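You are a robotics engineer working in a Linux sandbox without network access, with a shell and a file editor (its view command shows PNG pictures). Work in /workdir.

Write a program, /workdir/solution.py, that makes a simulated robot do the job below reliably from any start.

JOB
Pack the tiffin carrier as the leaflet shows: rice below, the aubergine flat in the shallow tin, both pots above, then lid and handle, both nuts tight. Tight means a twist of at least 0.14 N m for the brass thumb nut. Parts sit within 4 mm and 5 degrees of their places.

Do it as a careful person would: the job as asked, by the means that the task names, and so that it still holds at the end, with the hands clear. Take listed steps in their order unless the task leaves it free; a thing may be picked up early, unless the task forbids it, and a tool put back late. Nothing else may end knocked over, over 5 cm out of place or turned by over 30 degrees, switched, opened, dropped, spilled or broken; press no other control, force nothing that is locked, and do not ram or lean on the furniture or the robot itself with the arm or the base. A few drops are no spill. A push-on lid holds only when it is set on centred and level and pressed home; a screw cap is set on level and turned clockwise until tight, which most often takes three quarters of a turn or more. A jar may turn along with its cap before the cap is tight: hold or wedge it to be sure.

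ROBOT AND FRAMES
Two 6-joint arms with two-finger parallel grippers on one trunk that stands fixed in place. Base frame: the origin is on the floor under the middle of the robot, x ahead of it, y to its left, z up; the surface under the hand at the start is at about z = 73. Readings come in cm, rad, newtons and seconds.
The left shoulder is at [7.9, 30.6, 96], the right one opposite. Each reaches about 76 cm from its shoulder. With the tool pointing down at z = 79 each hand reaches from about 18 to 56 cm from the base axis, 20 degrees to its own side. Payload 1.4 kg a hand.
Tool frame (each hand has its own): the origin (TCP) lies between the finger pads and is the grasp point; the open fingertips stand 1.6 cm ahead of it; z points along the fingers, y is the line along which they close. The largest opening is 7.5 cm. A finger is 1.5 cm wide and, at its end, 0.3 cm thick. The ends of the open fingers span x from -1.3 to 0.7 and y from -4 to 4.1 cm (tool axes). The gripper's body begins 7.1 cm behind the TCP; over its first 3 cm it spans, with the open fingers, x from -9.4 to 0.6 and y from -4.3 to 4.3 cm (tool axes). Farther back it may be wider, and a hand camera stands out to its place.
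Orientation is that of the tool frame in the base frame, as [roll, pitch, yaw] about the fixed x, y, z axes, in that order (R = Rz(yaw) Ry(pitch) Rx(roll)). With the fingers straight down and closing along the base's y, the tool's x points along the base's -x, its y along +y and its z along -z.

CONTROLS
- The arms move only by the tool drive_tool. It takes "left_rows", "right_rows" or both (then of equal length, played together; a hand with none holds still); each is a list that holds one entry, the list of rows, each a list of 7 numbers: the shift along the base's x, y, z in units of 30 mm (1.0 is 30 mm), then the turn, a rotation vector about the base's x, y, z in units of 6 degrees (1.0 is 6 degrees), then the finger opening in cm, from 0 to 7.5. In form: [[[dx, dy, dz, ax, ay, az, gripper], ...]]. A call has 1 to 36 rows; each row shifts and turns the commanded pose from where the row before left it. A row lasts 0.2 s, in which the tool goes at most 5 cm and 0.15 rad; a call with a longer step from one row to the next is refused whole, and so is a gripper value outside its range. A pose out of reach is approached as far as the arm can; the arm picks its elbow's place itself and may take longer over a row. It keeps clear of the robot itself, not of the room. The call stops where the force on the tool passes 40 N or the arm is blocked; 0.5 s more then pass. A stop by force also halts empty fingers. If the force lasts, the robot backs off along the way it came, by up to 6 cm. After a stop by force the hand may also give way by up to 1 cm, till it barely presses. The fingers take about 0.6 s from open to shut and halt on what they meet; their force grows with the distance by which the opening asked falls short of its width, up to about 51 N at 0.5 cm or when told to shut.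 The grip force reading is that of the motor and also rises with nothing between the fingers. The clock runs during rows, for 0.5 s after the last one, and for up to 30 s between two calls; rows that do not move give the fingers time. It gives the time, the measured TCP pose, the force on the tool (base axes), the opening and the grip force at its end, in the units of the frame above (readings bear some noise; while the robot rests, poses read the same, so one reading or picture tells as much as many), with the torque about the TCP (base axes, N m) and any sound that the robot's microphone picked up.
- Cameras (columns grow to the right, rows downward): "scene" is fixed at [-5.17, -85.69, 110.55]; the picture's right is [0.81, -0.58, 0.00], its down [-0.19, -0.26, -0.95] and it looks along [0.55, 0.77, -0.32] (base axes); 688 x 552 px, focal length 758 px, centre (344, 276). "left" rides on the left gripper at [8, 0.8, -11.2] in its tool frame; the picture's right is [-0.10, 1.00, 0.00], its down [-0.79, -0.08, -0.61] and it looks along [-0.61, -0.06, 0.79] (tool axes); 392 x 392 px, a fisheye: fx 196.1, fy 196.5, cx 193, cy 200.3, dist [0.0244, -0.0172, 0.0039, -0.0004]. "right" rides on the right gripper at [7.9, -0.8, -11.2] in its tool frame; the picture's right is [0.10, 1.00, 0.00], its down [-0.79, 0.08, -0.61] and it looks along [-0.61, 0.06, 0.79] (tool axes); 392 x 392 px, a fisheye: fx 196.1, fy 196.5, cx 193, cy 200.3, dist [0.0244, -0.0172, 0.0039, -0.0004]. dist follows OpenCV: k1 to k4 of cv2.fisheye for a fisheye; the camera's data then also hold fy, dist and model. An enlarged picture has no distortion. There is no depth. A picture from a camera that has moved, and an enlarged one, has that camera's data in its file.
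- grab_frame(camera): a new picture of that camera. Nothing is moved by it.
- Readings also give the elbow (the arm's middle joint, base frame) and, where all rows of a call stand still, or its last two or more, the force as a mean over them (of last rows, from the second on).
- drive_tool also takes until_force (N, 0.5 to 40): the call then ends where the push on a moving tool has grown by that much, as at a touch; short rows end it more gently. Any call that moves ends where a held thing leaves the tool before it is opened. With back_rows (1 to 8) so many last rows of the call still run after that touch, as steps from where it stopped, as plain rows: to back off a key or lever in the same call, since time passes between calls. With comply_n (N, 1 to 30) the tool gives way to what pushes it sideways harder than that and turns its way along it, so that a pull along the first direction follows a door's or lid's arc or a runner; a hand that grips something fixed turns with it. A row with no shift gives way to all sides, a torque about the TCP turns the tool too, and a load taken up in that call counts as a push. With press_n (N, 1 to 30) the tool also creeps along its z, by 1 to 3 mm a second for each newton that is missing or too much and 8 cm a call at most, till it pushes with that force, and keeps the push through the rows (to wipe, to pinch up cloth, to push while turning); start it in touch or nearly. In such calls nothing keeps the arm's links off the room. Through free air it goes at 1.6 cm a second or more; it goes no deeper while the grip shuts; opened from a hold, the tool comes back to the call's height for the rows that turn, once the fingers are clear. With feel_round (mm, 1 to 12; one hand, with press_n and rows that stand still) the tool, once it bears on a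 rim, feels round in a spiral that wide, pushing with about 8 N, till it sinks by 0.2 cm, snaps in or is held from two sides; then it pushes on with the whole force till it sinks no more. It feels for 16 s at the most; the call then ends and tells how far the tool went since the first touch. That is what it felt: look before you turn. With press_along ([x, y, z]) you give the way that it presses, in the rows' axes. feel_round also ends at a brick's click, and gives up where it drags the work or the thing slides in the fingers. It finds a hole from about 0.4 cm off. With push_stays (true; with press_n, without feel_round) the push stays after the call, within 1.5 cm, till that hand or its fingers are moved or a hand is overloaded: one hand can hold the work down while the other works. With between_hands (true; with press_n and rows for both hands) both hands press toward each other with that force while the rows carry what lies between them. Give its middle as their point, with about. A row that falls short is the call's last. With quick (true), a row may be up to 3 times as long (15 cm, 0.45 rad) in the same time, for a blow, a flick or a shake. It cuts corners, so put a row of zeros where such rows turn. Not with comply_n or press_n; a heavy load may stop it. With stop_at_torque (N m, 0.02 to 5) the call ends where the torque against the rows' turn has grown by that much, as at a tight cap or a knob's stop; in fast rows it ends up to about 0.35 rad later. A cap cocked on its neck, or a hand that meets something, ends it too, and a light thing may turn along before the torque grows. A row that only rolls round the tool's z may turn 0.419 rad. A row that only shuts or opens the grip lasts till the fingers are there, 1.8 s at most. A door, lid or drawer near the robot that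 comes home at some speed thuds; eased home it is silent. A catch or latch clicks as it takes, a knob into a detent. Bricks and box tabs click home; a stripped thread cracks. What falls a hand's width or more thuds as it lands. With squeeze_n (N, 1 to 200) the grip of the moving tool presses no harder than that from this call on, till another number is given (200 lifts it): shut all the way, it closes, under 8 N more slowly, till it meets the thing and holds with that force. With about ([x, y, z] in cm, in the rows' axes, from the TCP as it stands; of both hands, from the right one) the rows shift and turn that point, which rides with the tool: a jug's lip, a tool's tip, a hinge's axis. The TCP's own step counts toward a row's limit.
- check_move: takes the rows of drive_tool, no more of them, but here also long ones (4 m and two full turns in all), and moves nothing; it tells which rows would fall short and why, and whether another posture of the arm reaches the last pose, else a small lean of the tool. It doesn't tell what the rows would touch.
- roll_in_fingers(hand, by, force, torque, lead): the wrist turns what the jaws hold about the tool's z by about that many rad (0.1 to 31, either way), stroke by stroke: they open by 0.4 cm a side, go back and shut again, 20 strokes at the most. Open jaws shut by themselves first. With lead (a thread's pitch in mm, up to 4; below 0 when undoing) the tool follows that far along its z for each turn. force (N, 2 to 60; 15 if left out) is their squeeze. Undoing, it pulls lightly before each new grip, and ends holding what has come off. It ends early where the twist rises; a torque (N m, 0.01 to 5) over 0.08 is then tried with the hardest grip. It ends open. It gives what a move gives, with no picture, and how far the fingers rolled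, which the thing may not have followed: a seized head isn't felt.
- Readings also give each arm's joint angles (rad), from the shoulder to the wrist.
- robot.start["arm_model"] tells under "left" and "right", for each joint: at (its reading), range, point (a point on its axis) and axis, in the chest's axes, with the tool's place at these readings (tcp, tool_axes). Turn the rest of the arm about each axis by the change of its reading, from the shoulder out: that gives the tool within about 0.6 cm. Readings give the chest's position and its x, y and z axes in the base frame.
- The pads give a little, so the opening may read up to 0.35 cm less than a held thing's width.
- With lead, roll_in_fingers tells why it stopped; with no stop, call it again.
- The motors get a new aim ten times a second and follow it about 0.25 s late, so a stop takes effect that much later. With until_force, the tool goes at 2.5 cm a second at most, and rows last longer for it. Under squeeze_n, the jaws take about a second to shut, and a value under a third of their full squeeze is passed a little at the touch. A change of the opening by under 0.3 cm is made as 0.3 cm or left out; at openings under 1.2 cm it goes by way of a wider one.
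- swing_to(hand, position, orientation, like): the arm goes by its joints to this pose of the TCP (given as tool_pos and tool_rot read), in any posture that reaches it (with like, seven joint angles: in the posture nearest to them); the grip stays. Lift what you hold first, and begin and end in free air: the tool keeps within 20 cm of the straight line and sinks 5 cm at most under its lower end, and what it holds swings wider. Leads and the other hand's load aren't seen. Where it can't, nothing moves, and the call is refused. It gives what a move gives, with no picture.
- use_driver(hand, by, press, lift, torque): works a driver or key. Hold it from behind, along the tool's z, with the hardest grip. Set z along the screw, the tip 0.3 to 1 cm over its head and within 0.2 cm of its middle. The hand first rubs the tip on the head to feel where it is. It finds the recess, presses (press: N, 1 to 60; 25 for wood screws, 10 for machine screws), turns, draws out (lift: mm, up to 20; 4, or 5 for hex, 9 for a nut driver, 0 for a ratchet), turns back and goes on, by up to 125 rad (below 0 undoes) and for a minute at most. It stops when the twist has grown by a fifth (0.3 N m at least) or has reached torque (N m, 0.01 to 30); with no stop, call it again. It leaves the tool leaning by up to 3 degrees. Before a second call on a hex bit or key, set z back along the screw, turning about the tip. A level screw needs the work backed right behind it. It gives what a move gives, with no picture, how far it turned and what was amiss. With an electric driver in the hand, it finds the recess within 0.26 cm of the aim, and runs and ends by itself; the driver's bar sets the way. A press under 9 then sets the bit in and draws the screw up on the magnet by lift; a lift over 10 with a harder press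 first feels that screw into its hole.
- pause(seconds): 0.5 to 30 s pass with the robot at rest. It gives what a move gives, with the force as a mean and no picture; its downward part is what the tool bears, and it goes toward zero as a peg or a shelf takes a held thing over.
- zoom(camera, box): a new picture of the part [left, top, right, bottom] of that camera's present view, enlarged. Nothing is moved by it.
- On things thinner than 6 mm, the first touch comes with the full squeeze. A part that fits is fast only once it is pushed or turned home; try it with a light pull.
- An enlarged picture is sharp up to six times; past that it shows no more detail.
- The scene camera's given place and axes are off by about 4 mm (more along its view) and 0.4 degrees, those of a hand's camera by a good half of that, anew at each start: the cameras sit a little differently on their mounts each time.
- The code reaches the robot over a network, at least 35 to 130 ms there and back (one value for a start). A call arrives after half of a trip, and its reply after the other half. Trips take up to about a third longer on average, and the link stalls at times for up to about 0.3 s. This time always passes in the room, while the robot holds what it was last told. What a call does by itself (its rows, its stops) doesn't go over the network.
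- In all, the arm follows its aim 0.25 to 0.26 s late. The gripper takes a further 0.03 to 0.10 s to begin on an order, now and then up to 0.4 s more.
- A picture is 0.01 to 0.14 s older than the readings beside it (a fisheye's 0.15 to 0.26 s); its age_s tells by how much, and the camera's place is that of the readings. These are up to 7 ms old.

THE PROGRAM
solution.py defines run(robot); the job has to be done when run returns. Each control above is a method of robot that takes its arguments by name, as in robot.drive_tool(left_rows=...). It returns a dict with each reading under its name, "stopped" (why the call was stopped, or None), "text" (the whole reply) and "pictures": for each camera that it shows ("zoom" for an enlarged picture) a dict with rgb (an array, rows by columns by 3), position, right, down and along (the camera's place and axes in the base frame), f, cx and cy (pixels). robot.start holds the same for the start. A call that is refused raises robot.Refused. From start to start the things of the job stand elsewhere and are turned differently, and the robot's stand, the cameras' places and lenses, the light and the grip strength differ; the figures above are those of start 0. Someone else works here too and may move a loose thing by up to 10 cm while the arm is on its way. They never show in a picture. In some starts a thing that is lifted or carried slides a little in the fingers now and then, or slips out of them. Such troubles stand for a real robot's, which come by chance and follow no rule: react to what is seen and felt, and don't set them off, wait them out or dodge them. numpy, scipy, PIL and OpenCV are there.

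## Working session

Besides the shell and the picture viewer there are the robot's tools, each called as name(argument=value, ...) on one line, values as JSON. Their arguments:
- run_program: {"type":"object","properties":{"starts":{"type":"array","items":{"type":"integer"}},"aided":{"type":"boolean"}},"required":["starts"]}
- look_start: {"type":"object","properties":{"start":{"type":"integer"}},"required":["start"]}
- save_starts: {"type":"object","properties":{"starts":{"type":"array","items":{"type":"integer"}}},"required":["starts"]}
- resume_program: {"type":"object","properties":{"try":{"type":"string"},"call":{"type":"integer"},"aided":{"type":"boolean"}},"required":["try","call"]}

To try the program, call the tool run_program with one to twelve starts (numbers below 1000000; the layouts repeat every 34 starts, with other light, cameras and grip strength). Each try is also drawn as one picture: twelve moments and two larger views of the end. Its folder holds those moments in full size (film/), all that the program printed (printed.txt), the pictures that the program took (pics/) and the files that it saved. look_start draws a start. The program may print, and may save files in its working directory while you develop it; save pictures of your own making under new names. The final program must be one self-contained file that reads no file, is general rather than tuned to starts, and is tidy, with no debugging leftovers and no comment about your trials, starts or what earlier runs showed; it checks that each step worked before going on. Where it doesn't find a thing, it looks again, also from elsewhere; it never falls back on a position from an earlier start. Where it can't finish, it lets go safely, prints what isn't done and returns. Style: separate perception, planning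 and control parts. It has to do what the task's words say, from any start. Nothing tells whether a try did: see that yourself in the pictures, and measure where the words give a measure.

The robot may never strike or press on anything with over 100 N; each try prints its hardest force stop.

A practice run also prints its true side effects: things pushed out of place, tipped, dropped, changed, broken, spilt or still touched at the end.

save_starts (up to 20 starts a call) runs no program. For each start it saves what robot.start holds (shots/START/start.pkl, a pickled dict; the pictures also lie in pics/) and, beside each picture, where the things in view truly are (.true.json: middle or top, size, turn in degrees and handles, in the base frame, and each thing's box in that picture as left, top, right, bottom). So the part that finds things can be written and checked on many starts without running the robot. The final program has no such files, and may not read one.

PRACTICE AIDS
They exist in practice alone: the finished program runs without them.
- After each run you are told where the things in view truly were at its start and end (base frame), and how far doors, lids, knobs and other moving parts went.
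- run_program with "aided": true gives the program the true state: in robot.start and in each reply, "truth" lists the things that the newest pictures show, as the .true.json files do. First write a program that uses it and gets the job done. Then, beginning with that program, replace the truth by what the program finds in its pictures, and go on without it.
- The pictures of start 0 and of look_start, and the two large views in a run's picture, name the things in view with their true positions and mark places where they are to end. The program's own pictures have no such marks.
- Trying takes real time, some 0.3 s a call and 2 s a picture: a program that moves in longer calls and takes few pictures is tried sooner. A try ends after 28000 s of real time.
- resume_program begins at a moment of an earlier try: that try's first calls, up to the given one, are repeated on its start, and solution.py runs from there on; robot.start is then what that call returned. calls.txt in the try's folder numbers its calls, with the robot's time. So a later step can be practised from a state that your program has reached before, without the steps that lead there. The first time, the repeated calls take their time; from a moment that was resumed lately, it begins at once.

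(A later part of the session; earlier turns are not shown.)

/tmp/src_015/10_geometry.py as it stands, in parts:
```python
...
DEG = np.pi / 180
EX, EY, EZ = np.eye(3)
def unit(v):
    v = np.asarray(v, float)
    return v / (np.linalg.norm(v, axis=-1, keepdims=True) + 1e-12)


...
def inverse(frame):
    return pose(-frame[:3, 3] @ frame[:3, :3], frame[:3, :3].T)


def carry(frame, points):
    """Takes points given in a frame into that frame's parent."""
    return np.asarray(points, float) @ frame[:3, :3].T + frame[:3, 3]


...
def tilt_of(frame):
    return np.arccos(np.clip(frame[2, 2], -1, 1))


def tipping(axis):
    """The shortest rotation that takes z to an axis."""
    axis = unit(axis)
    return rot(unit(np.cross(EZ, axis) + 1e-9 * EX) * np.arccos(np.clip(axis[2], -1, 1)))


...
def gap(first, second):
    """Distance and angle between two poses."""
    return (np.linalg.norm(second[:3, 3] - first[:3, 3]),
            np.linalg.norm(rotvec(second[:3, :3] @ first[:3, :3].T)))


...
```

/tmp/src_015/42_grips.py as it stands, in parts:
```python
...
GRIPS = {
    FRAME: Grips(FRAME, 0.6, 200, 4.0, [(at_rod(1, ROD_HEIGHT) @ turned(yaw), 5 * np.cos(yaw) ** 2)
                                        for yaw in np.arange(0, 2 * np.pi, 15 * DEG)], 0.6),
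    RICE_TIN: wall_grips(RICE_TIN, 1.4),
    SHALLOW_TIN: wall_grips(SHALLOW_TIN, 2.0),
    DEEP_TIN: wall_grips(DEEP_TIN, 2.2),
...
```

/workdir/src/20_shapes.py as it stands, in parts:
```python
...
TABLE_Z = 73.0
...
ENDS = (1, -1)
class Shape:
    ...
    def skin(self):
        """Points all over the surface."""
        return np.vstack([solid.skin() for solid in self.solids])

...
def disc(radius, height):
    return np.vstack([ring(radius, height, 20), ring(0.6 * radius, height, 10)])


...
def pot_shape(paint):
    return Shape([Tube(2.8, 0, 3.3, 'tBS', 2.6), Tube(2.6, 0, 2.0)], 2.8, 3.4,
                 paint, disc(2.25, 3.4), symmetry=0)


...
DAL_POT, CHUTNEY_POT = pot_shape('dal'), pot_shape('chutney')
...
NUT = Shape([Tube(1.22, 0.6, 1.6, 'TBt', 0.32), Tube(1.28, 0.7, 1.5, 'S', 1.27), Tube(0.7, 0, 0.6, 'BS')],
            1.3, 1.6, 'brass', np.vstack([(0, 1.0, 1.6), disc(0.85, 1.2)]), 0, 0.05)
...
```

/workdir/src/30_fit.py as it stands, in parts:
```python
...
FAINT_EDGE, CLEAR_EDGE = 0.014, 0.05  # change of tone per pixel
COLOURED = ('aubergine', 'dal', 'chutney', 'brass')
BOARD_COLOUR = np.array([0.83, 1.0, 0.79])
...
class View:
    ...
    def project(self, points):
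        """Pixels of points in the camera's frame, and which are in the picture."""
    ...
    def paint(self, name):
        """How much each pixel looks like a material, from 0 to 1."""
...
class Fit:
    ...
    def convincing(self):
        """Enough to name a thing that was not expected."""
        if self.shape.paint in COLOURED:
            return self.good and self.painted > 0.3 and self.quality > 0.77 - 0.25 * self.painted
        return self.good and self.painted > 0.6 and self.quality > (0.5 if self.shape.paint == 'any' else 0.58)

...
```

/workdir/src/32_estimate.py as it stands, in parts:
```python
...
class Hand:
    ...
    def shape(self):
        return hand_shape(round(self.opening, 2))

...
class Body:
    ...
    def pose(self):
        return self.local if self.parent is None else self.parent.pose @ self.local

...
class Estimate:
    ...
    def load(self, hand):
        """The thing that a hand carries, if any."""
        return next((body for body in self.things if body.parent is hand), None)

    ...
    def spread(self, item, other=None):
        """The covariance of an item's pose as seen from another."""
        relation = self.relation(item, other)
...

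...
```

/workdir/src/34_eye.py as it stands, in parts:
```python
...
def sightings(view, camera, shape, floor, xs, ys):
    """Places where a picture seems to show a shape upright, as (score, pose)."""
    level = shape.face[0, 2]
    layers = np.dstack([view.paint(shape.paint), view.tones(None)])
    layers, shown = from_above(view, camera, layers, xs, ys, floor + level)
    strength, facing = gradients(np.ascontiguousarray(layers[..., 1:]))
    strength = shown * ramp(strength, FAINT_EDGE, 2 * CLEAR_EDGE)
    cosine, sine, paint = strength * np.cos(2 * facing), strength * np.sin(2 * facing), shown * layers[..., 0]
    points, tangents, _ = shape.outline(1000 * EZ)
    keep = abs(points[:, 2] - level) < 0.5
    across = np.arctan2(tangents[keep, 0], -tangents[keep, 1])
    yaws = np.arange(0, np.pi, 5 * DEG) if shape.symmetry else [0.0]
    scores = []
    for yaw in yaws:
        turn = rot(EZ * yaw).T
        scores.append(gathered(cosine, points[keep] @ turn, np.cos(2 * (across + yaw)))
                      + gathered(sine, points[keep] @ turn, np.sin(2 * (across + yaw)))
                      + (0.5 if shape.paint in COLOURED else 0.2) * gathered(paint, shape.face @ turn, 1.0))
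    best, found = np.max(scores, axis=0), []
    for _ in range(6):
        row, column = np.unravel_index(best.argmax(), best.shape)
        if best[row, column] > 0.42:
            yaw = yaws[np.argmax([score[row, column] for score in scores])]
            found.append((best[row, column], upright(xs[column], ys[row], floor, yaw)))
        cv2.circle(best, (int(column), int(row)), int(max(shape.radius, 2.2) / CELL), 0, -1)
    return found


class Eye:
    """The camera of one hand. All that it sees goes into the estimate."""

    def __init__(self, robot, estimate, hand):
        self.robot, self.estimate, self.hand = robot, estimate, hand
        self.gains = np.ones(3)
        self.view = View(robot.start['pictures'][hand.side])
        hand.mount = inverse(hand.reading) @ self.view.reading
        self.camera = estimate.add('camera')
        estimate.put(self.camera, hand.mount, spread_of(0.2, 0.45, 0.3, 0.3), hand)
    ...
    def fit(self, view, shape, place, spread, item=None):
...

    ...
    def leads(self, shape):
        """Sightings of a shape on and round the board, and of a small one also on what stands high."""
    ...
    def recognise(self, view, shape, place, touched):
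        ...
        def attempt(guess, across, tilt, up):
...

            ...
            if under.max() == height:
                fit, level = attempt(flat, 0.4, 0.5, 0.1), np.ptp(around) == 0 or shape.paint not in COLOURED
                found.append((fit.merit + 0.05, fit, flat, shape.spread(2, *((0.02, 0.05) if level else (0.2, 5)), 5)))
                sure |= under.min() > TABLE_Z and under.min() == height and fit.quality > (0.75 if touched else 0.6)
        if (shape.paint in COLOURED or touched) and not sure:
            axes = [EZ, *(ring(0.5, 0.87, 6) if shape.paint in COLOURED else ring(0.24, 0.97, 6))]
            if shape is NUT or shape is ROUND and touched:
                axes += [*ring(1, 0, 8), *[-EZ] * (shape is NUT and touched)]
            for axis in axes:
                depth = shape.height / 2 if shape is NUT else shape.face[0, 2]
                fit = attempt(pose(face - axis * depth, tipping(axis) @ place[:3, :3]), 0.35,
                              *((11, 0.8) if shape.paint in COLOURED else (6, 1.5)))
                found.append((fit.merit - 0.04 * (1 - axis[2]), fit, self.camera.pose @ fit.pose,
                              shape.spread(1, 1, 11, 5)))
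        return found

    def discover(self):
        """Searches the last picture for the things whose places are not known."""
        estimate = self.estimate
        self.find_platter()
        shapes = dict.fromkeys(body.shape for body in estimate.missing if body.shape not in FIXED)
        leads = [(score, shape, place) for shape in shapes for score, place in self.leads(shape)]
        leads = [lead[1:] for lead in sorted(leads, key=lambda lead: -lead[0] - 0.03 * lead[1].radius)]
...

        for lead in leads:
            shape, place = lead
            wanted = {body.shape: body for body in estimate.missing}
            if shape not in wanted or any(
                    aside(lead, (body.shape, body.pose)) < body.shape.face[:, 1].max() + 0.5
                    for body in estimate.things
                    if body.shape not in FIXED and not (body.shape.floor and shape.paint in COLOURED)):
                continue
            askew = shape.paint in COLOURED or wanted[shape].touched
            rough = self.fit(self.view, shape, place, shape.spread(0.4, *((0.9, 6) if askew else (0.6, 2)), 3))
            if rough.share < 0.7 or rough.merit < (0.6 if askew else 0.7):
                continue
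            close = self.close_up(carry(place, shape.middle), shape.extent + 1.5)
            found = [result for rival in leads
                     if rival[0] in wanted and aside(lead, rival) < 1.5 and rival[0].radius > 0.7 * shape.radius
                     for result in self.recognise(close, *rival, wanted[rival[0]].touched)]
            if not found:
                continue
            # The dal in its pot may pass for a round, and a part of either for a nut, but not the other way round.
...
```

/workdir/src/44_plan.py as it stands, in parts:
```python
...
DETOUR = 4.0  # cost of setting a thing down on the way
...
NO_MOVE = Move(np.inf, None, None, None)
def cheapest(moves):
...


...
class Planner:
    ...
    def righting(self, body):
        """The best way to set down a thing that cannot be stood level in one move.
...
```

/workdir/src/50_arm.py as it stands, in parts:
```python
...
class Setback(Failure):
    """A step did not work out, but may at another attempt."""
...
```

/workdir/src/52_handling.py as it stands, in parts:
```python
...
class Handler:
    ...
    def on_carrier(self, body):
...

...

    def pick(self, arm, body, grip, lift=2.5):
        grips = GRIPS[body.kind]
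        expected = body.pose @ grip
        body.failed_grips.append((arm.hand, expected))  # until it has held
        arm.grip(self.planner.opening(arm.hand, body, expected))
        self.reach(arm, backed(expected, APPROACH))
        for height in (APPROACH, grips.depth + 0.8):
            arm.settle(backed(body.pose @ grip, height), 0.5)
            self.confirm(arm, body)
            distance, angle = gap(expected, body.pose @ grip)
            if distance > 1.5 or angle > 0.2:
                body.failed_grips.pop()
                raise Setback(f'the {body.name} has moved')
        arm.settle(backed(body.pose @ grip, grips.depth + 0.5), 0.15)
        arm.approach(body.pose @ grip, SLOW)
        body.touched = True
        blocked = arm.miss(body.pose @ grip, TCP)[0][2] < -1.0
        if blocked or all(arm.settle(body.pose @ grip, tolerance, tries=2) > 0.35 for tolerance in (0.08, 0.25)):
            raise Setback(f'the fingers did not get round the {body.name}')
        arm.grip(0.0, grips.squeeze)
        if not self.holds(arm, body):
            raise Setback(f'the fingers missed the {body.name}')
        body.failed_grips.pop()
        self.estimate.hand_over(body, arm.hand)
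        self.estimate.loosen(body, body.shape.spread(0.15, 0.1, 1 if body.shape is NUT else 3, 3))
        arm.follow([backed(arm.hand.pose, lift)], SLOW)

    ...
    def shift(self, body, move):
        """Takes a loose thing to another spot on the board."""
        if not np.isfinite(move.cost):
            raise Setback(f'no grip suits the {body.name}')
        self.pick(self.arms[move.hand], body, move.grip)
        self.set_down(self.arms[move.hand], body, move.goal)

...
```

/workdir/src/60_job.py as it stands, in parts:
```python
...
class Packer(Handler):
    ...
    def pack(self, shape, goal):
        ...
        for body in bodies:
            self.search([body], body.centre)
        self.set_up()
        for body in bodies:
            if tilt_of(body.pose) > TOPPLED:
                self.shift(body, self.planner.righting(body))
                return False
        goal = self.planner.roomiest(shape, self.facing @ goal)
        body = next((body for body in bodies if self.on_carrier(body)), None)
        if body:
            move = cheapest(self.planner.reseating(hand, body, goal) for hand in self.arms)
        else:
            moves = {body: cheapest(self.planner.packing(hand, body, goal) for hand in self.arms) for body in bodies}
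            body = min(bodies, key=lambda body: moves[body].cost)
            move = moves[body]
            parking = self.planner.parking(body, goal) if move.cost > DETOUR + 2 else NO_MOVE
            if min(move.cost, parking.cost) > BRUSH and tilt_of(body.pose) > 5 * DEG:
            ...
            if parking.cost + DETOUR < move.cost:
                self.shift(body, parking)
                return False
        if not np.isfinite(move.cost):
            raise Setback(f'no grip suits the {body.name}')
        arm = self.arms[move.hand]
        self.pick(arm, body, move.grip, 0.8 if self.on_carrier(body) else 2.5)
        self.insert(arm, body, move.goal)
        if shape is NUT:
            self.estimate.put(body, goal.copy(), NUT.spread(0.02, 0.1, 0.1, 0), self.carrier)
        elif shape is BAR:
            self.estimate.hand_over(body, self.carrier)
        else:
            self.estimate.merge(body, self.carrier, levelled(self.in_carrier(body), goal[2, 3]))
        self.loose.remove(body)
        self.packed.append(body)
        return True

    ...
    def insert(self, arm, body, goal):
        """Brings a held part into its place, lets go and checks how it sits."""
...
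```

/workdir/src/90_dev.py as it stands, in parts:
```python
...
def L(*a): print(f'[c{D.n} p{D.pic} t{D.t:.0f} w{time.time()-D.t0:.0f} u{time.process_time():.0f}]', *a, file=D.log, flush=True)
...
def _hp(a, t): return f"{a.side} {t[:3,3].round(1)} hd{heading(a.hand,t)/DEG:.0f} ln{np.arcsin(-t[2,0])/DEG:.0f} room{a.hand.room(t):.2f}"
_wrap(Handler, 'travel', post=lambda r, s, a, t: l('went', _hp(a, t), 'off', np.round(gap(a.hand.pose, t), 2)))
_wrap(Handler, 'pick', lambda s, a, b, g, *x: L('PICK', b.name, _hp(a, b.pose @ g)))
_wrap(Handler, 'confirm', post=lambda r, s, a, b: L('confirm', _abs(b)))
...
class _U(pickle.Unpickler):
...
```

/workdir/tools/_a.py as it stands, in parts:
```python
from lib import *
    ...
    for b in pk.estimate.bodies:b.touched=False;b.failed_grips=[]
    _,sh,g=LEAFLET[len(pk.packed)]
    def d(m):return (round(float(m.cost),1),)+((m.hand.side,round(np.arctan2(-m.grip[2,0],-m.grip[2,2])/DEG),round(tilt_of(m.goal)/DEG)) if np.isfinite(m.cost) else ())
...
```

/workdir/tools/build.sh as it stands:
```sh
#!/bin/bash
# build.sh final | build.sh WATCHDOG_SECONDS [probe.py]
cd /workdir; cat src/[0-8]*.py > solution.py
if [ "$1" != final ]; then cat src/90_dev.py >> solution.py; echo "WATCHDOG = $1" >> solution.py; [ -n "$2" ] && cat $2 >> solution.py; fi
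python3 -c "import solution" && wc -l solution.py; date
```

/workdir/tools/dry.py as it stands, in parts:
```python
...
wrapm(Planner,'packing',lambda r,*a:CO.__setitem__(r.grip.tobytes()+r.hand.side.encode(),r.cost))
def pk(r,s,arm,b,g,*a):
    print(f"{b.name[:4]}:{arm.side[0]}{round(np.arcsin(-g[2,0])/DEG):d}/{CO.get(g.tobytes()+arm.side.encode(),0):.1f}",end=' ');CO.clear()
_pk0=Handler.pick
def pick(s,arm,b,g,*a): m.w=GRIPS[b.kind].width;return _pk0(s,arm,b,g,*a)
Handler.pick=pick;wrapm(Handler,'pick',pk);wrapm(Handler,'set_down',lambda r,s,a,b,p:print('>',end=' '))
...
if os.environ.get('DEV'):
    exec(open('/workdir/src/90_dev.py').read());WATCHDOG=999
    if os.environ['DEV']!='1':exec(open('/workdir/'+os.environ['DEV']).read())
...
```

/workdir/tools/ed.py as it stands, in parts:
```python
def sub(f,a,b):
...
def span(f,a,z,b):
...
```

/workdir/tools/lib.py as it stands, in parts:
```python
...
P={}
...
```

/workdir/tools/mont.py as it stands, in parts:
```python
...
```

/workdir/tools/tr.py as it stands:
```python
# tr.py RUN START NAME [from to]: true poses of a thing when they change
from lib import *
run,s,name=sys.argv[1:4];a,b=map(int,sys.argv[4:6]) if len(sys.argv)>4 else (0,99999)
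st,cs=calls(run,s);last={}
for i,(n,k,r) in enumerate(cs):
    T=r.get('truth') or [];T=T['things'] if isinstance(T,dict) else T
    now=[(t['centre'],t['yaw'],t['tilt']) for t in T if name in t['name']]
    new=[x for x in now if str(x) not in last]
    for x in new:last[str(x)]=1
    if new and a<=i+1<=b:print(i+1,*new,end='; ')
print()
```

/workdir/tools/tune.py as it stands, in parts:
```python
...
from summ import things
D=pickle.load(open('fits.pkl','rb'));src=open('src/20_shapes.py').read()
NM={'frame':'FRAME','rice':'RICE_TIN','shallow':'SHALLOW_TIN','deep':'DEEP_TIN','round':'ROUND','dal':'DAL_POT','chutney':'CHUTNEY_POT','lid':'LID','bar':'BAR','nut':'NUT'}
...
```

```bash
cd /workdir/tools; sed -i 's/\[-2\]/[-1]/; s/_,sh,g=LEAFLET\[len(pk.packed)\]/_,sh,g=LEAFLET[len(pk.packed)];g=pl.roomiest(sh,pk.facing@g)/' _a.py; python3 _a.py; ../tools/lg 15 56 250 256 | cut -c1-200;  python3 tr.py 15 64 round 300 345 | cut -c1-400; P=1 ./lg 15 64 333 341 | cut -c1-250 | head -8
```

```text
51 dal pot [ 62.93 -30.47  75.17] [ 0.42 -0.01  0.91] pack (inf,) park (inf,) right (4.5, 'right', 56, 12) reseat (inf,)
56 aubergine round [18.51 16.89 74.94] [-0.  0.  1.] pack (32.9, 'left', 0, 0) park (8.8, 'left', -30, 0) right (4.9, 'left', -30, 12) reseat (63.0, 'left', 0, 0)
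56 aubergine round [18.48  7.18 74.94] [-0. -0.  1.] pack (32.2, 'right', 0, 0) park (8.7, 'left', -30, 0) right (4.8, 'left', -30, 12) reseat (35.4, 'right', -11, 0)
64 aubergine round [20.82 28.01 72.25] [-0.57  0.13  0.81] pack (inf,) park (inf,) right (inf,) reseat (inf,)
64 aubergine round [18.91 36.99 75.03] [ 0. -0.  1.] pack (inf,) park (9.2, 'left', -22, 0) right (5.3, 'left', -22, 12) reseat (inf,)
37 aubergine round [32.58 -8.9  79.52] [-0.27 -0.64  0.72] pack (39.9, 'left', 33, 0) park (43.3, 'left', 33, 0) right (37.5, 'right', -30, 12) reseat (inf,)

[c250 p112] obs round rel [-2.74 -1.67 5.68] ax[-1.1 -1.7] y-44.9 TRUE [-2.77 -1.79 5.64] t0 y63.0 F[31.8, -6.3, 82.8] -29.0 0
[c250 p112] DONE round
[c250 p112] STEP pack ['round']
[c250 p112] PICK round left [18.7 17. 76.2] hd-15 ln-30 room0.78; open6.8
[c252 p112] SHORT (row 23: the arm would meet the robot's body; short by .3 cm and .017 rad); went left [18.7 17. 80.7] hd-15 ln-30 room0.62 off [2.26 .04]; s(0.5) 1.15/2.3 .21/0.7
[c255 p114] discover left | missing ['round']
[c256 p115] SETBACK the round is not where it was
[c256 p115] STEP g []; went left [22. 16. 99.5] hd-60 ln15 room0.38 off [.36 .03]
302 ([48.5, 41.4, 76.9], -102.0, 0); 303 ([28.8, -11.1, 93.8], -133.0, 0); 307 ([28.4, -10.4, 92.6], -133.0, 1); 308 ([28.5, -10.7, 93.0], -133.0, 0); 309 ([28.6, -10.7, 85.0], -133.0, 1); 310 ([28.6, -10.8, 84.5], -133.0, 1); 314 ([28.7, -10.9, 83.9], -133.0, 1); 315 ([28.6, -10.7, 83.5], -133.0, 1); 316 ([28.7, -11.0, 83.8], -133.0, 1); 317 ([28.6, -10.8, 83.6], -133.0, 1); 323 ([28.6, -10.8, 82

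[c333 p166] obs round rel [2.69 1.58 5.76] ax[.8 -.1] y-.0 TRUE [2.62 1.65 5.65] t0 y76.0 F[31.8, -10.8, 82.8] -29.0 0
[c333 p166] DONE round
[c333 p166] STEP pack ['round']
[c333 p166] PICK round left [19.4 28.1 76.2] hd-0 ln-22 room0.64; open6.8; went left [19.4 28.1 80.7] hd-0 ln-22 room0.67 off [.14 .02]; s(0.5) .10/0.9; p166 fram 69 roun 89 ; p167 boar 59 plat 73 bar 74 fram! 27v5p100 roun! 40v72p67 roun 67 
[c337 p168] confirm round [19.4 28.2 75.] t0 err[.8 -.3 -.] T0; s(0.5) 1.20/1.1 .16/1.0; p168 roun 48 ; p169 boar 67 plat 91 bar 78 fram! 23v3p100 roun! 34v100p67 roun 63 
[c340 p170] discover left round [20.8 28. 72.4] t35 err[2.2 -.5 -2.6] T0 | missing []; p170 ?roun 61s12v100p85 
[c341 p171] confirm round [20.8 28. 72.2] t36 err[2.2 -.5 -2.8] T0
```

```bash
cd /workdir; python3 - <<'E'
import sys;sys.path.insert(0,'tools')
from ed import *
f='src/34_eye.py'
span(f,"                found.append((fit.merit - 0.04 * (1 - axis[2])","        return found\n\n    def discover",'''                leaning = self.camera.pose @ fit.pose
                if carry(leaning, shape.skin())[:, 2].min() > TABLE_Z - 0.9:
                    found.append((fit.merit - 0.04 * (1 - axis[2]), fit, leaning, shape.spread(1, 1, 11, 5)))
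''')
f='src/52_handling.py'
span(f,"    def pick(self, arm, body, grip, lift=2.5):","        expected =",'''    def pick(self, body, move, lift=2.5):
        if not np.isfinite(move.cost):
            body.known = False  # it may have been misjudged
            raise Setback(f'no grip suits the {body.name}')
        arm, grip, grips = self.arms[move.hand], move.grip, GRIPS[body.kind]
''')
sub(f,'''        if not np.isfinite(move.cost):
            raise Setback(f'no grip suits the {body.name}')
        self.pick(self.arms[move.hand], body, move.grip)
''','''        self.pick(body, move)
''')
f='src/60_job.py'
span(f,"        body = next((body for body in bodies if self.on_carrier(body)), None)","        if shape is NUT:\n            self.estimate.put",'''        askew = [body for body in bodies if self.on_carrier(body)]
        plan = self.planner.reseating if askew else self.planner.packing
        moves = {body: cheapest(plan(hand, body, goal) for hand in self.arms) for body in askew or bodies}
        body = min(moves, key=lambda body: moves[body].cost)
        move = moves[body]
        parking = self.planner.parking(body, goal) if move.cost > DETOUR + 2 else NO_MOVE
        if min(move.cost, parking.cost) > BRUSH and tilt_of(body.pose) > 5 * DEG:
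            parking = cheapest([parking, self.planner.righting(body)])
        if parking.cost + DETOUR < move.cost:
            self.shift(body, parking)
            return False
        self.pick(body, move, 0.8 if askew else 2.5)
        self.insert(self.arms[move.hand], body, move.goal)
''')
sub('src/90_dev.py',"lambda s, a, b, g, *x: L('PICK', b.name, _hp(a, b.pose @ g)))","lambda s, b, m, *x: L('PICK', b.name, _hp(s.arms[m.hand], b.pose @ m.grip), f'cost{m.cost:.1f}'))")
f='tools/dry.py'
sub(f,"def pk(r,s,arm,b,g,*a):\n","def pk(r,s,b,mv,*a):\n    arm,g=s.arms[mv.hand],mv.grip\n")
sub(f,"def pick(s,arm,b,g,*a): m.w=GRIPS[b.kind].width;return _pk0(s,arm,b,g,*a)","def pick(s,b,*a): m.w=GRIPS[b.kind].width;return _pk0(s,b,*a)")
E
cd tools; (DEV=1 python3 dry.py 22 2>&1 | tail -3 | cut -c1-300; grep -c HOOK /tmp/dry/start22/log.txt; grep HOOK /tmp/dry/start22/log.txt | sort | uniq -c | head -3) ; python3 disc.py 10:25 15:34 15:52 15:42 15:48 15:40; cd ..; grep -n "P.get" src/*; rm -rf /tmp/src_017; cp -r src /tmp/src_017; tools/build.sh 5000
```

```text
22 site (32, -6, -30) ['handle'] hand:r0/0.0 > fram:r22/0.0 > rice:l22/2.6 shal:l11/1.5 aube:l11/3.8 aube:l-30/0.0 > aube:r11/3.4 aube:l-30/0.0 > aube:r22/3.1 deep:r11/1.5 dal :r0/2.2 chut:r0/2.2 lid:r11/1.5 hand:r0/1.2 nut:r11/1.7 nut:r-22/2.1 The carrier is packed, and both nuts are tight.
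| 803s 369c 319p 
349
    349     HOOK AttributeError("type object 'F' has no attribute 'spread'")
10:25 n5 syn6 BAD p17 round [26.  30.7 76.1] t19 err[-0.2  0.4  0.5] T0 BAD p26 nut [ 25.5 -27.5  75.8] t21 err[0.9 0.4 0.8] T0; 15:34 n5 syn6 BAD p23 nut [ 24.5 -23.9  76.5] t19 err[-0.2 -0.2  1.5] T0; 15:52 n8 syn11  MISS-nut; 15:42 n6 syn8 BAD p19 round [25.7 41.4 75.6] t0 err[-0.  -0.7  0. ] T14 BAD p20 nut [ 51.4 -34.9  76.5] t33 err[12.2 -1.6  2.2] T90 BAD p20 nut [ 38.1 -34.6  73.8] t0 err[-1.1 -1.3 -0.5] T90 MISS-dal; 15:48 n8 syn22  MISS-chutney; 15:40 n8 syn21  MISS-dal MISS-chutney
2467 solution.py
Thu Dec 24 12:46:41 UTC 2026
```

```bash
cd /workdir/tools; rm -f /tmp/dbg/* /tmp/n_*; for a in 15:42 15:48 15:40 15:52; do V=1 python3 disc.py $a | grep -E '\?(nut!? [0-9sv]+p([3-9][0-9]|100)|chut!? [0-9sv]+p([2-9][0-9]|100)|dal!? [0-9sv]+p([7-9][0-9]|100))' | cut -c1-90 | head -7 | while read p rest; do echo $a $p $rest; cp /tmp/dbg/${p#p}.jpg /tmp/n_${a#*:}_$p.jpg; done; done; python3 mont.py ../pics/m.jpg 7 250 /tmp/n_*.jpg
```

```text
15:42 p506 ?chut! 32v100p80 ?dal! 37s10v100p0 ?roun! 43s10v100p0
15:42 p507 ?chut! 34s17v100p80 ?dal! 40v100p0 ?roun! 48v100p0
15:42 p508 ?chut! 30v100p73 ?roun! 58v100p0 ?lid! 19v100p13 ?dal! 29v100p0
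15:42 p509 ?chut! 27v100p79
15:42 p518 ?chut! 31v100p73 ?dal! 28v100p0
15:42 p519 ?chut! 22v100p93 ?dal! 26v100p0
15:42 p520 ?chut 58v100p100 ?dal 65v100p0
15:48 p501 ?roun 73v100p100 ?dal! 38v94p49 ?chut! 41v100p21
15:48 p507 ?chut! 38v100p73 ?roun! 48s13v100p0
15:48 p508 ?chut! 24v100p80 ?roun! 55v100p0 ?dal! 26v100p0
15:48 p509 ?chut! 31s12v100p71 ?dal! 34v100p0
15:48 p510 ?chut! 27v100p82 ?dal! 27v100p0
15:48 p513 ?chut 48s14v56p79 ?dal! 49s16v54p0
15:48 p514 ?chut! 33v100p74 ?dal! 31s9v100p0
15:40 p505 ?chut! 30v100p81 ?dal! 25v100p0
15:40 p506 ?chut! 29v100p82
15:40 p507 ?chut! 33s10v100p87 ?roun! 48s10v100p0
15:40 p508 ?chut! 37v100p67 ?dal! 34s13v100p0 ?roun! 48s14v100p0
15:40 p509 ?chut! 23s11v100p88 ?roun! 47v100p0
15:40 p520 ?dal! 42v100p100 ?chut! 58s15v100p0
15:40 p521 ?nut 86v100p95
15:52 p504 ?chut! 41v100p83 ?dal! 30v100p0
15:52 p505 ?chut! 41v100p79
15:52 p506 ?chut! 37v100p81 ?dal! 23v100p0
15:52 p507 ?chut! 25v100p83 ?roun! 43v100p0 ?dal! 32v100p0
15:52 p508 ?chut! 26s17v100p92 ?roun! 56s11v100p0
15:52 p517 ?chut! 35v65p97
15:52 p519 ?chut 80v100p100 ?dal 79v100p0
```

View /workdir/pics/m.jpg

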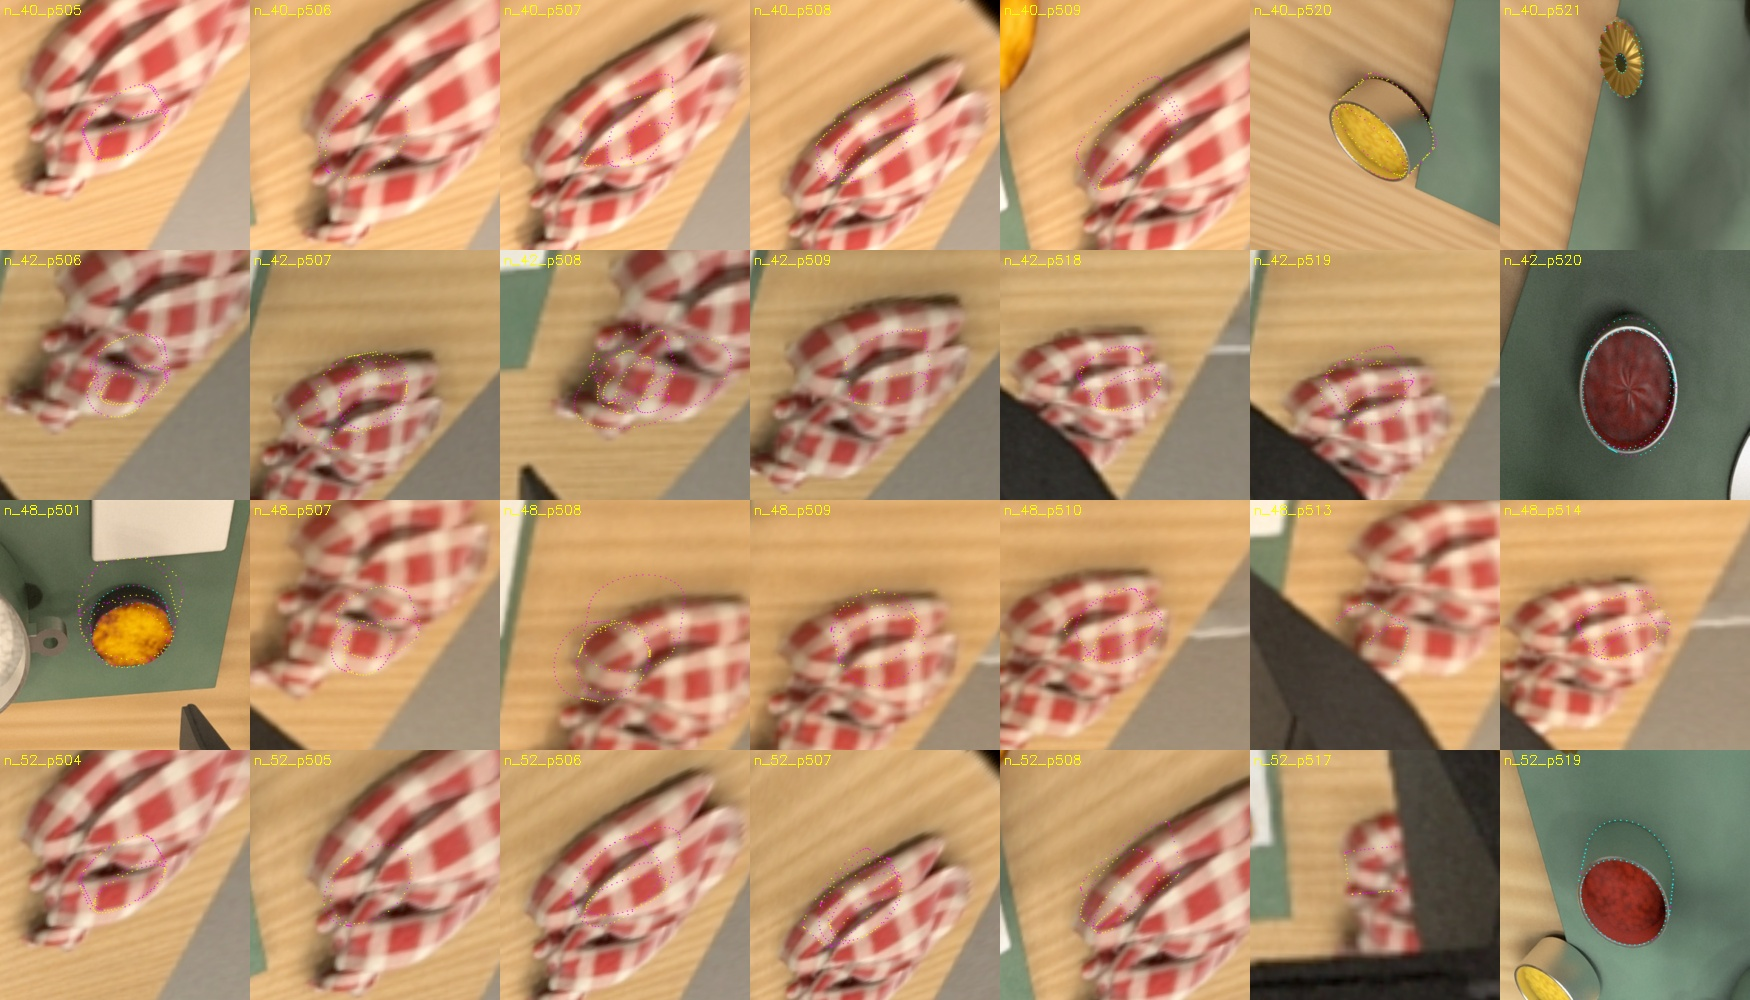

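```bash
cd /workdir/tools; python3 rec.py dal,chutney >/dev/null; python3 - <<'E'
import cv2
im=cv2.imread('/workdir/pics/m.jpg');print(im.shape)
E
sed -i "s#mont(ims\[:21\],'/workdir/pics/m.jpg',7,250)#mont([i[60:-60,60:-60] if 0 else i for i in ims[:8]],'/workdir/pics/m.jpg',4,450)#" rec.py; python3 rec.py dal,chutney >/dev/null
```

```text
(500, 1750, 3)
```

View /workdir/pics/m.jpg

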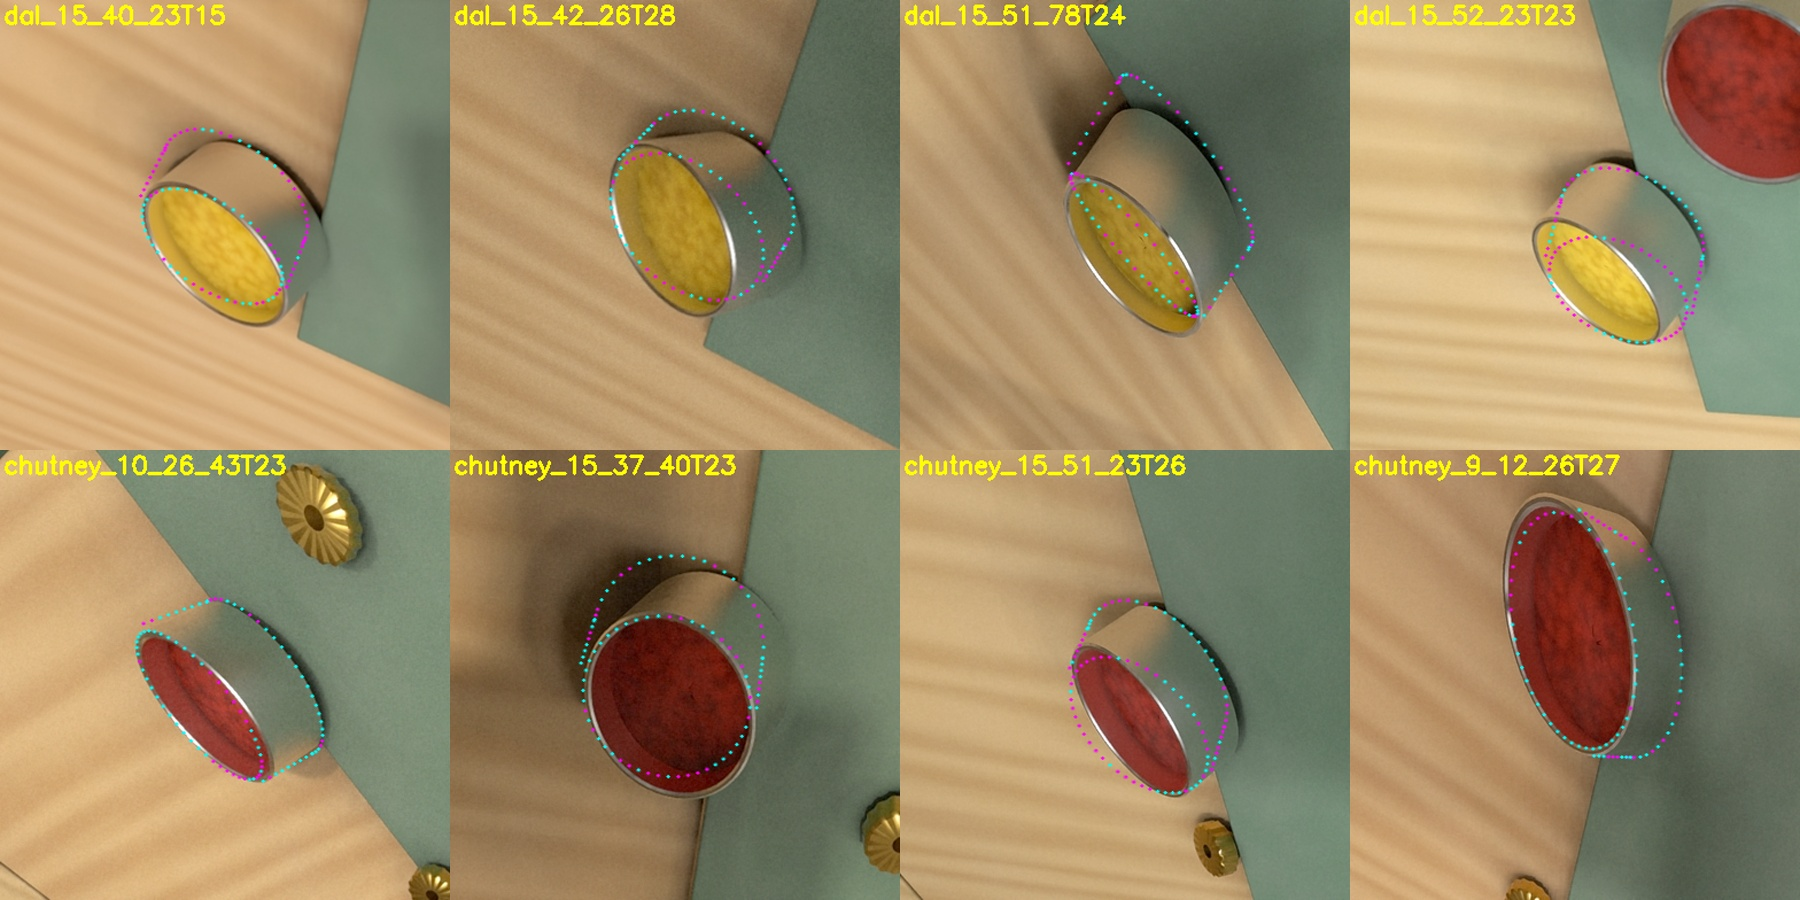

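```bash
cd /workdir; python3 - <<'E'
import sys;sys.path.insert(0,'tools')
from ed import *
f='src/34_eye.py'
sub(f,"class Eye:\n",'''def face_poses(view, shape, pixel):
    """The two poses in the camera's frame in which a shape's round top covers the patch of its paint at a pixel."""
    patches = cv2.findContours((view.paint(shape.paint) > 0.6).astype(np.uint8),
                               cv2.RETR_EXTERNAL, cv2.CHAIN_APPROX_NONE)[0]
    patches = [cv2.convexHull(patch) for patch in patches if len(patch) > 60]
    patch = max(patches, key=lambda patch: cv2.pointPolygonTest(patch, pixel.tolist(), True), default=None)
    if patch is None or cv2.contourArea(patch) < 100:
        return []
    moments = cv2.moments(patch)
    middle = (np.array([moments['m10'], moments['m01']]) / moments['m00'] - view.centre) / view.focal
    size = np.array([[moments['mu20'], moments['mu11']], [moments['mu11'], moments['mu02']]]) / moments['m00']
    offset = np.c_[np.eye(2), -middle] * view.focal[:, None]
    # The rays through the patch's border form a cone, which two families of planes cut in circles.
    (low, mid, high), axes = np.linalg.eigh(offset.T @ np.linalg.inv(4 * size) @ offset - np.outer(EZ, EZ))
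    ahead = axes[:, 0] * np.sign(axes[2, 0]) * np.sqrt((mid - low) / (high - low))
    across = axes[:, 2] * np.sqrt((high - mid) / (high - low))
    scale = (shape.solids[0].bore or shape.solids[0].radius) / np.sqrt(-low * high)
    return [pose(scale * (high * ahead + end * low * across), tipping(-ahead - end * across)) @ pose(-EZ * shape.height)
            for end in ENDS]


class Eye:
''')
span(f,"            for axis in axes:\n                depth","        return found\n\n    def discover",'''            depth = shape.height / 2 if shape is NUT else shape.face[0, 2]
            guesses = [pose(face - axis * depth, tipping(axis) @ place[:3, :3]) for axis in axes]
            fits = [attempt(guess, 0.4, *((11, 0.8) if shape.paint in COLOURED else (6, 1.5))) for guess in guesses]
            if shape.paint in FOODS:
                pixel = view.project(carry(inverse(self.camera.pose), face))[0]
                guesses = [self.camera.pose @ guess for guess in face_poses(view, shape, pixel)]
                fits += [attempt(guess, 0.1, 3, 0.6) for guess in guesses
                         if tilt_of(guess) < 50 * DEG and gap(guess, place)[0] < 5]
            for fit in fits:
                leaning = self.camera.pose @ fit.pose
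                if carry(leaning, shape.skin())[:, 2].min() > TABLE_Z - P.get('sunk',0.9):
                    found.append((fit.merit - 0.04 * (1 - leaning[2, 2]), fit, leaning, shape.spread(1, 1, 11, 5)))
''')
sub('src/30_fit.py',"COLOURED = ('aubergine', 'dal', 'chutney', 'brass')","FOODS = ('aubergine', 'dal', 'chutney')\nCOLOURED = (*FOODS, 'brass')")
E
cd tools; python3 rec.py round; python3 rec.py dal,chutney;  python3 rec.py dal,chutney sunk=9
```

```text
{} 84 q [0.74 0.77 0.81] 6 round_10_20_26T17  dz-0.7dt-17; round_10_25_28T0  dz0.3dt12; round_10_25_9T16  dz0.4dt-12; round_15_42_38T14  dz0.0dt-14; round_15_48_22T0 nolead; round_9_20_26T17  dz-0.7dt-17
{} 66 q [0.68 0.72 0.77] 5 dal_15_51_78T24 unconv q0.58p0.4; dal_15_52_23T23 unconv q0.39p0.9; chutney_15_42_21T0  dz1.2dt3; chutney_15_51_23T26 unconv q0.42p0.7; chutney_15_64_18T0  dz1.0dt1
{'sunk': 9.0} 66 q [0.7  0.74 0.77] 4 dal_15_51_78T24  dz-1.1dt2; chutney_15_42_21T0  dz1.2dt3; chutney_15_51_23T26  dz-1.3dt1; chutney_15_64_18T0  dz1.0dt1
```

```bash
cd /workdir; python3 - <<'E'
import sys;sys.path.insert(0,'tools')
from ed import *
sub('src/34_eye.py',"P.get('sunk',0.9)","1.9")
sub('src/20_shapes.py',"paint, disc(2.25, 3.4), symmetry=0)","paint, disc(2.25, 3.4), 0, 0.04)")
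f='src/34_eye.py'
sub(f,"    for _ in range(6):\n        row, column","    for _ in range(8):\n        row, column")
sub(f,"            if rough.share < 0.7 or rough.merit < (0.6 if askew else 0.7):","            if P.get('show'):print(shape.paint,place[:2,3].round(),'q%.2f p%.2f'%(rough.quality,rough.painted),end='; ')\n            if rough.share < 0.7 or rough.merit < (0.6 if askew else 0.7):")
E
cd tools; python3 rec.py dal,chutney; python3 bench.py 15 dal,chutney; cat > _a.py <<'E'
from rec import *
from replay import _U
A=[];B=[]
for f in sorted(glob.glob('/tmp/rec/chut*')+glob.glob('/tmp/rec/round*')[::4]):
    eye,p,sh,t=_U(open(f,'rb')).load();c=eye.camera.pose[:3,3]
    for sc,pl in eye.leads(CHUTNEY_POT):
        r=eye.fit(eye.view,CHUTNEY_POT,pl,CHUTNEY_POT.spread(.4,.9,6,3))
        off=np.linalg.norm(np.cross(carry(pl,sh.middle)-c,unit(t['centre']-c)))
        if sh is CHUTNEY_POT and off<2.2:A.append((sc,r.quality,r.painted,r.merit))
        elif pl[1,3]>20 and r.share>.7:B.append((sc,r.quality,r.painted,r.merit))
print(np.percentile(A,[0,5,15,50],axis=0));print(len(B),np.percentile(B,[50,75,90,100],axis=0))
E
python3 _a.py
```

```text
{} 66 q [0.75 0.81 0.84] 2 dal_15_51_78T24  dz-1.2dt1; chutney_15_51_23T26  dz-1.3dt1
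{} 11 steps 27 obs; xy [0.07 0.1  0.21 0.26] |z| [0.08 0.14 0.16 0.18] zmean 0.08 tilt [0.5  0.95 1.19]
   [('52:440', 0, 'SETBACK the chutney pot is not where it ')]
[[0.44 0.47 0.43 0.66]
 [0.61 0.58 0.87 0.97]
 [1.11 0.62 0.97 1.08]
 [1.46 0.7  1.   1.18]]
158 [[0.84 0.44 0.69 0.72]
 [0.9  0.52 0.75 0.8 ]
 [0.96 0.58 0.79 0.89]
 [1.02 0.77 0.86 1.  ]]
```

```bash
cd /workdir; python3 - <<'E'
import sys;sys.path.insert(0,'tools')
from ed import *
f='src/34_eye.py'
span(f,"            if P.get('show')","                continue\n            close","            if rough.share < 0.7 or rough.merit < (0.85 if shape is CHUTNEY_POT else 0.6 if askew else 0.7):\n")
sub('src/30_fit.py',"self.quality > 0.77 - 0.25","self.quality > 0.82 - 0.25")
E
cd tools; rm -f /tmp/dbg/* /tmp/n_*; for a in 15:42 15:52; do V=1 python3 disc.py $a | grep -E '^15|\?(nut!? [0-9sv]+p([3-9][0-9]|100)|dal!? [0-9sv]+p([7-9][0-9]|100))' | cut -c1-290 | while read p rest; do echo $a $p $rest; cp /tmp/dbg/${p#p}.jpg /tmp/n_${a#*:}_$p.jpg 2>/dev/null; done; done; python3 mont.py ../pics/m.jpg 6 280 /tmp/n_*.jpg; python3 disc.py 15:48 15:40 15:51 15:37; ls /tmp/rec/chutney_15_48*
```

```text
15:42 p519 ?nut 72v100p94
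15:42 p520 ?nut! 41v100p100
15:42 p521 ?nut! 33v100p100 ?dal 81v100p100
15:42 p522 ?nut 63v100p69
15:42 15:42 n6 syn5 BAD p19 round [25.7 41.4 75.6] t0 err[-0. -0.7 0. ] T14 MISS-nut
15:52 p516 ?nut 80v100p94
15:52 p519 ?nut 45v100p100 ?dal 84v100p98
15:52 p523 ?nut 74v100p62
15:52 15:52 n5 syn7 BAD p17 round [37.4 32.9 73.7] t27 err[ 0.5 -1. -0.8] T17 BAD p28 nut [ 38.9 -43.4 74. ] t107 err[ 0.4 -1. -1. ] T0
15:48 n8 syn10  MISS-chutney; 15:40 n4 syn5; 15:51 n8 syn2 BAD p18 nut [ 47.6 -35.9  75. ] t28 err[0.5 1.1 0.9] T41 MISS-dal; 15:37 n4 syn12 BAD p21 round [31.2 52.  75.2] t35 err[ 1.   0.8 -0.3] T11
/tmp/rec/chutney_15_48_51.pkl
/tmp/rec/chutney_15_48_74.pkl
/tmp/rec/chutney_15_48_75.pkl
```

View /workdir/pics/m.jpg

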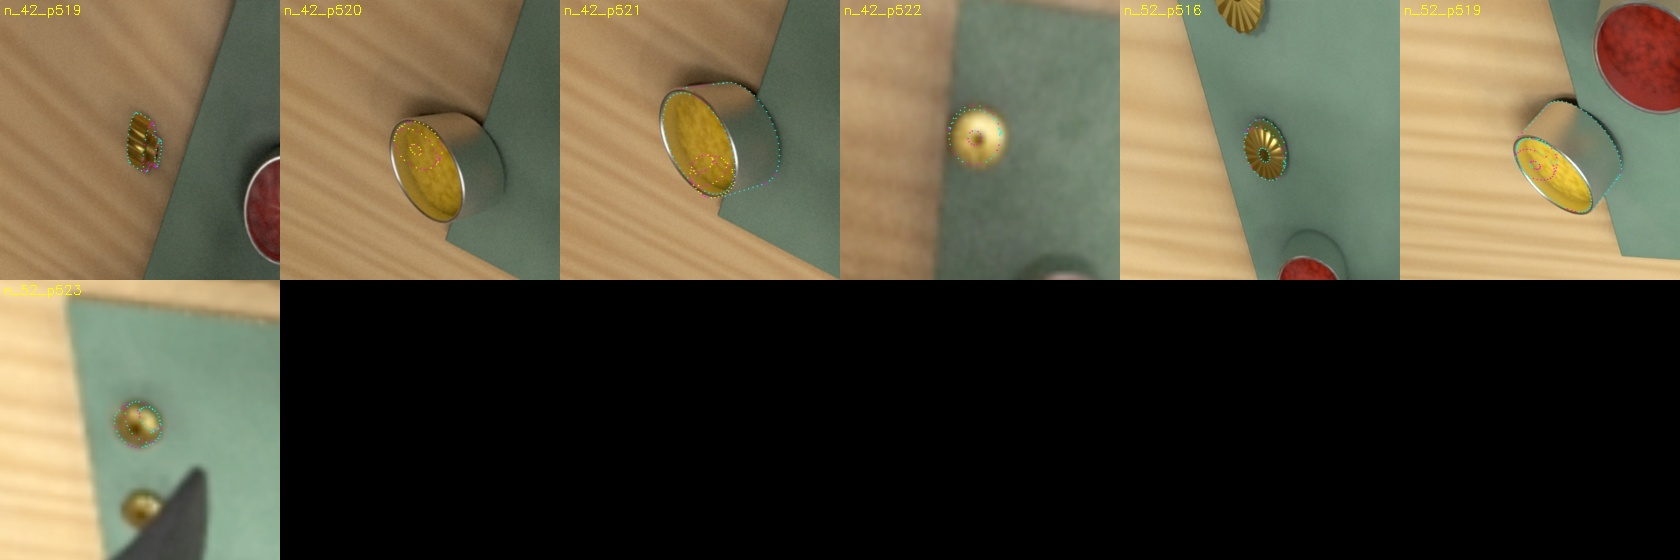

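```bash
cd /workdir; grep -n "P.get" src/*; (cd tools; python3 dry.py 8 | tail -2 | cut -c1-300); rm -rf /tmp/src_017; cp -r src /tmp/src_017; tools/build.sh 5200
```

```text
8 site (32, -6, 150) ['lid'] lid:r0/0.0 > fram:l22/0.0 > rice:l22/1.8 shal:l11/1.6 aube:l-11/3.6 aube:l11/3.5 aube:l44/4.5 deep:r0/1.8 dal :r33/3.2 chut:r0/2.1 lid:r11/1.5 hand:l22/1.4 nut:r90/0.0 > unseen nut nut:r11/1.8 nut:l22/2.5 The carrier is packed, and both nuts are tight.
| 816s 366c 314p 
2494 solution.py
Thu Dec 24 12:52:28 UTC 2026
```

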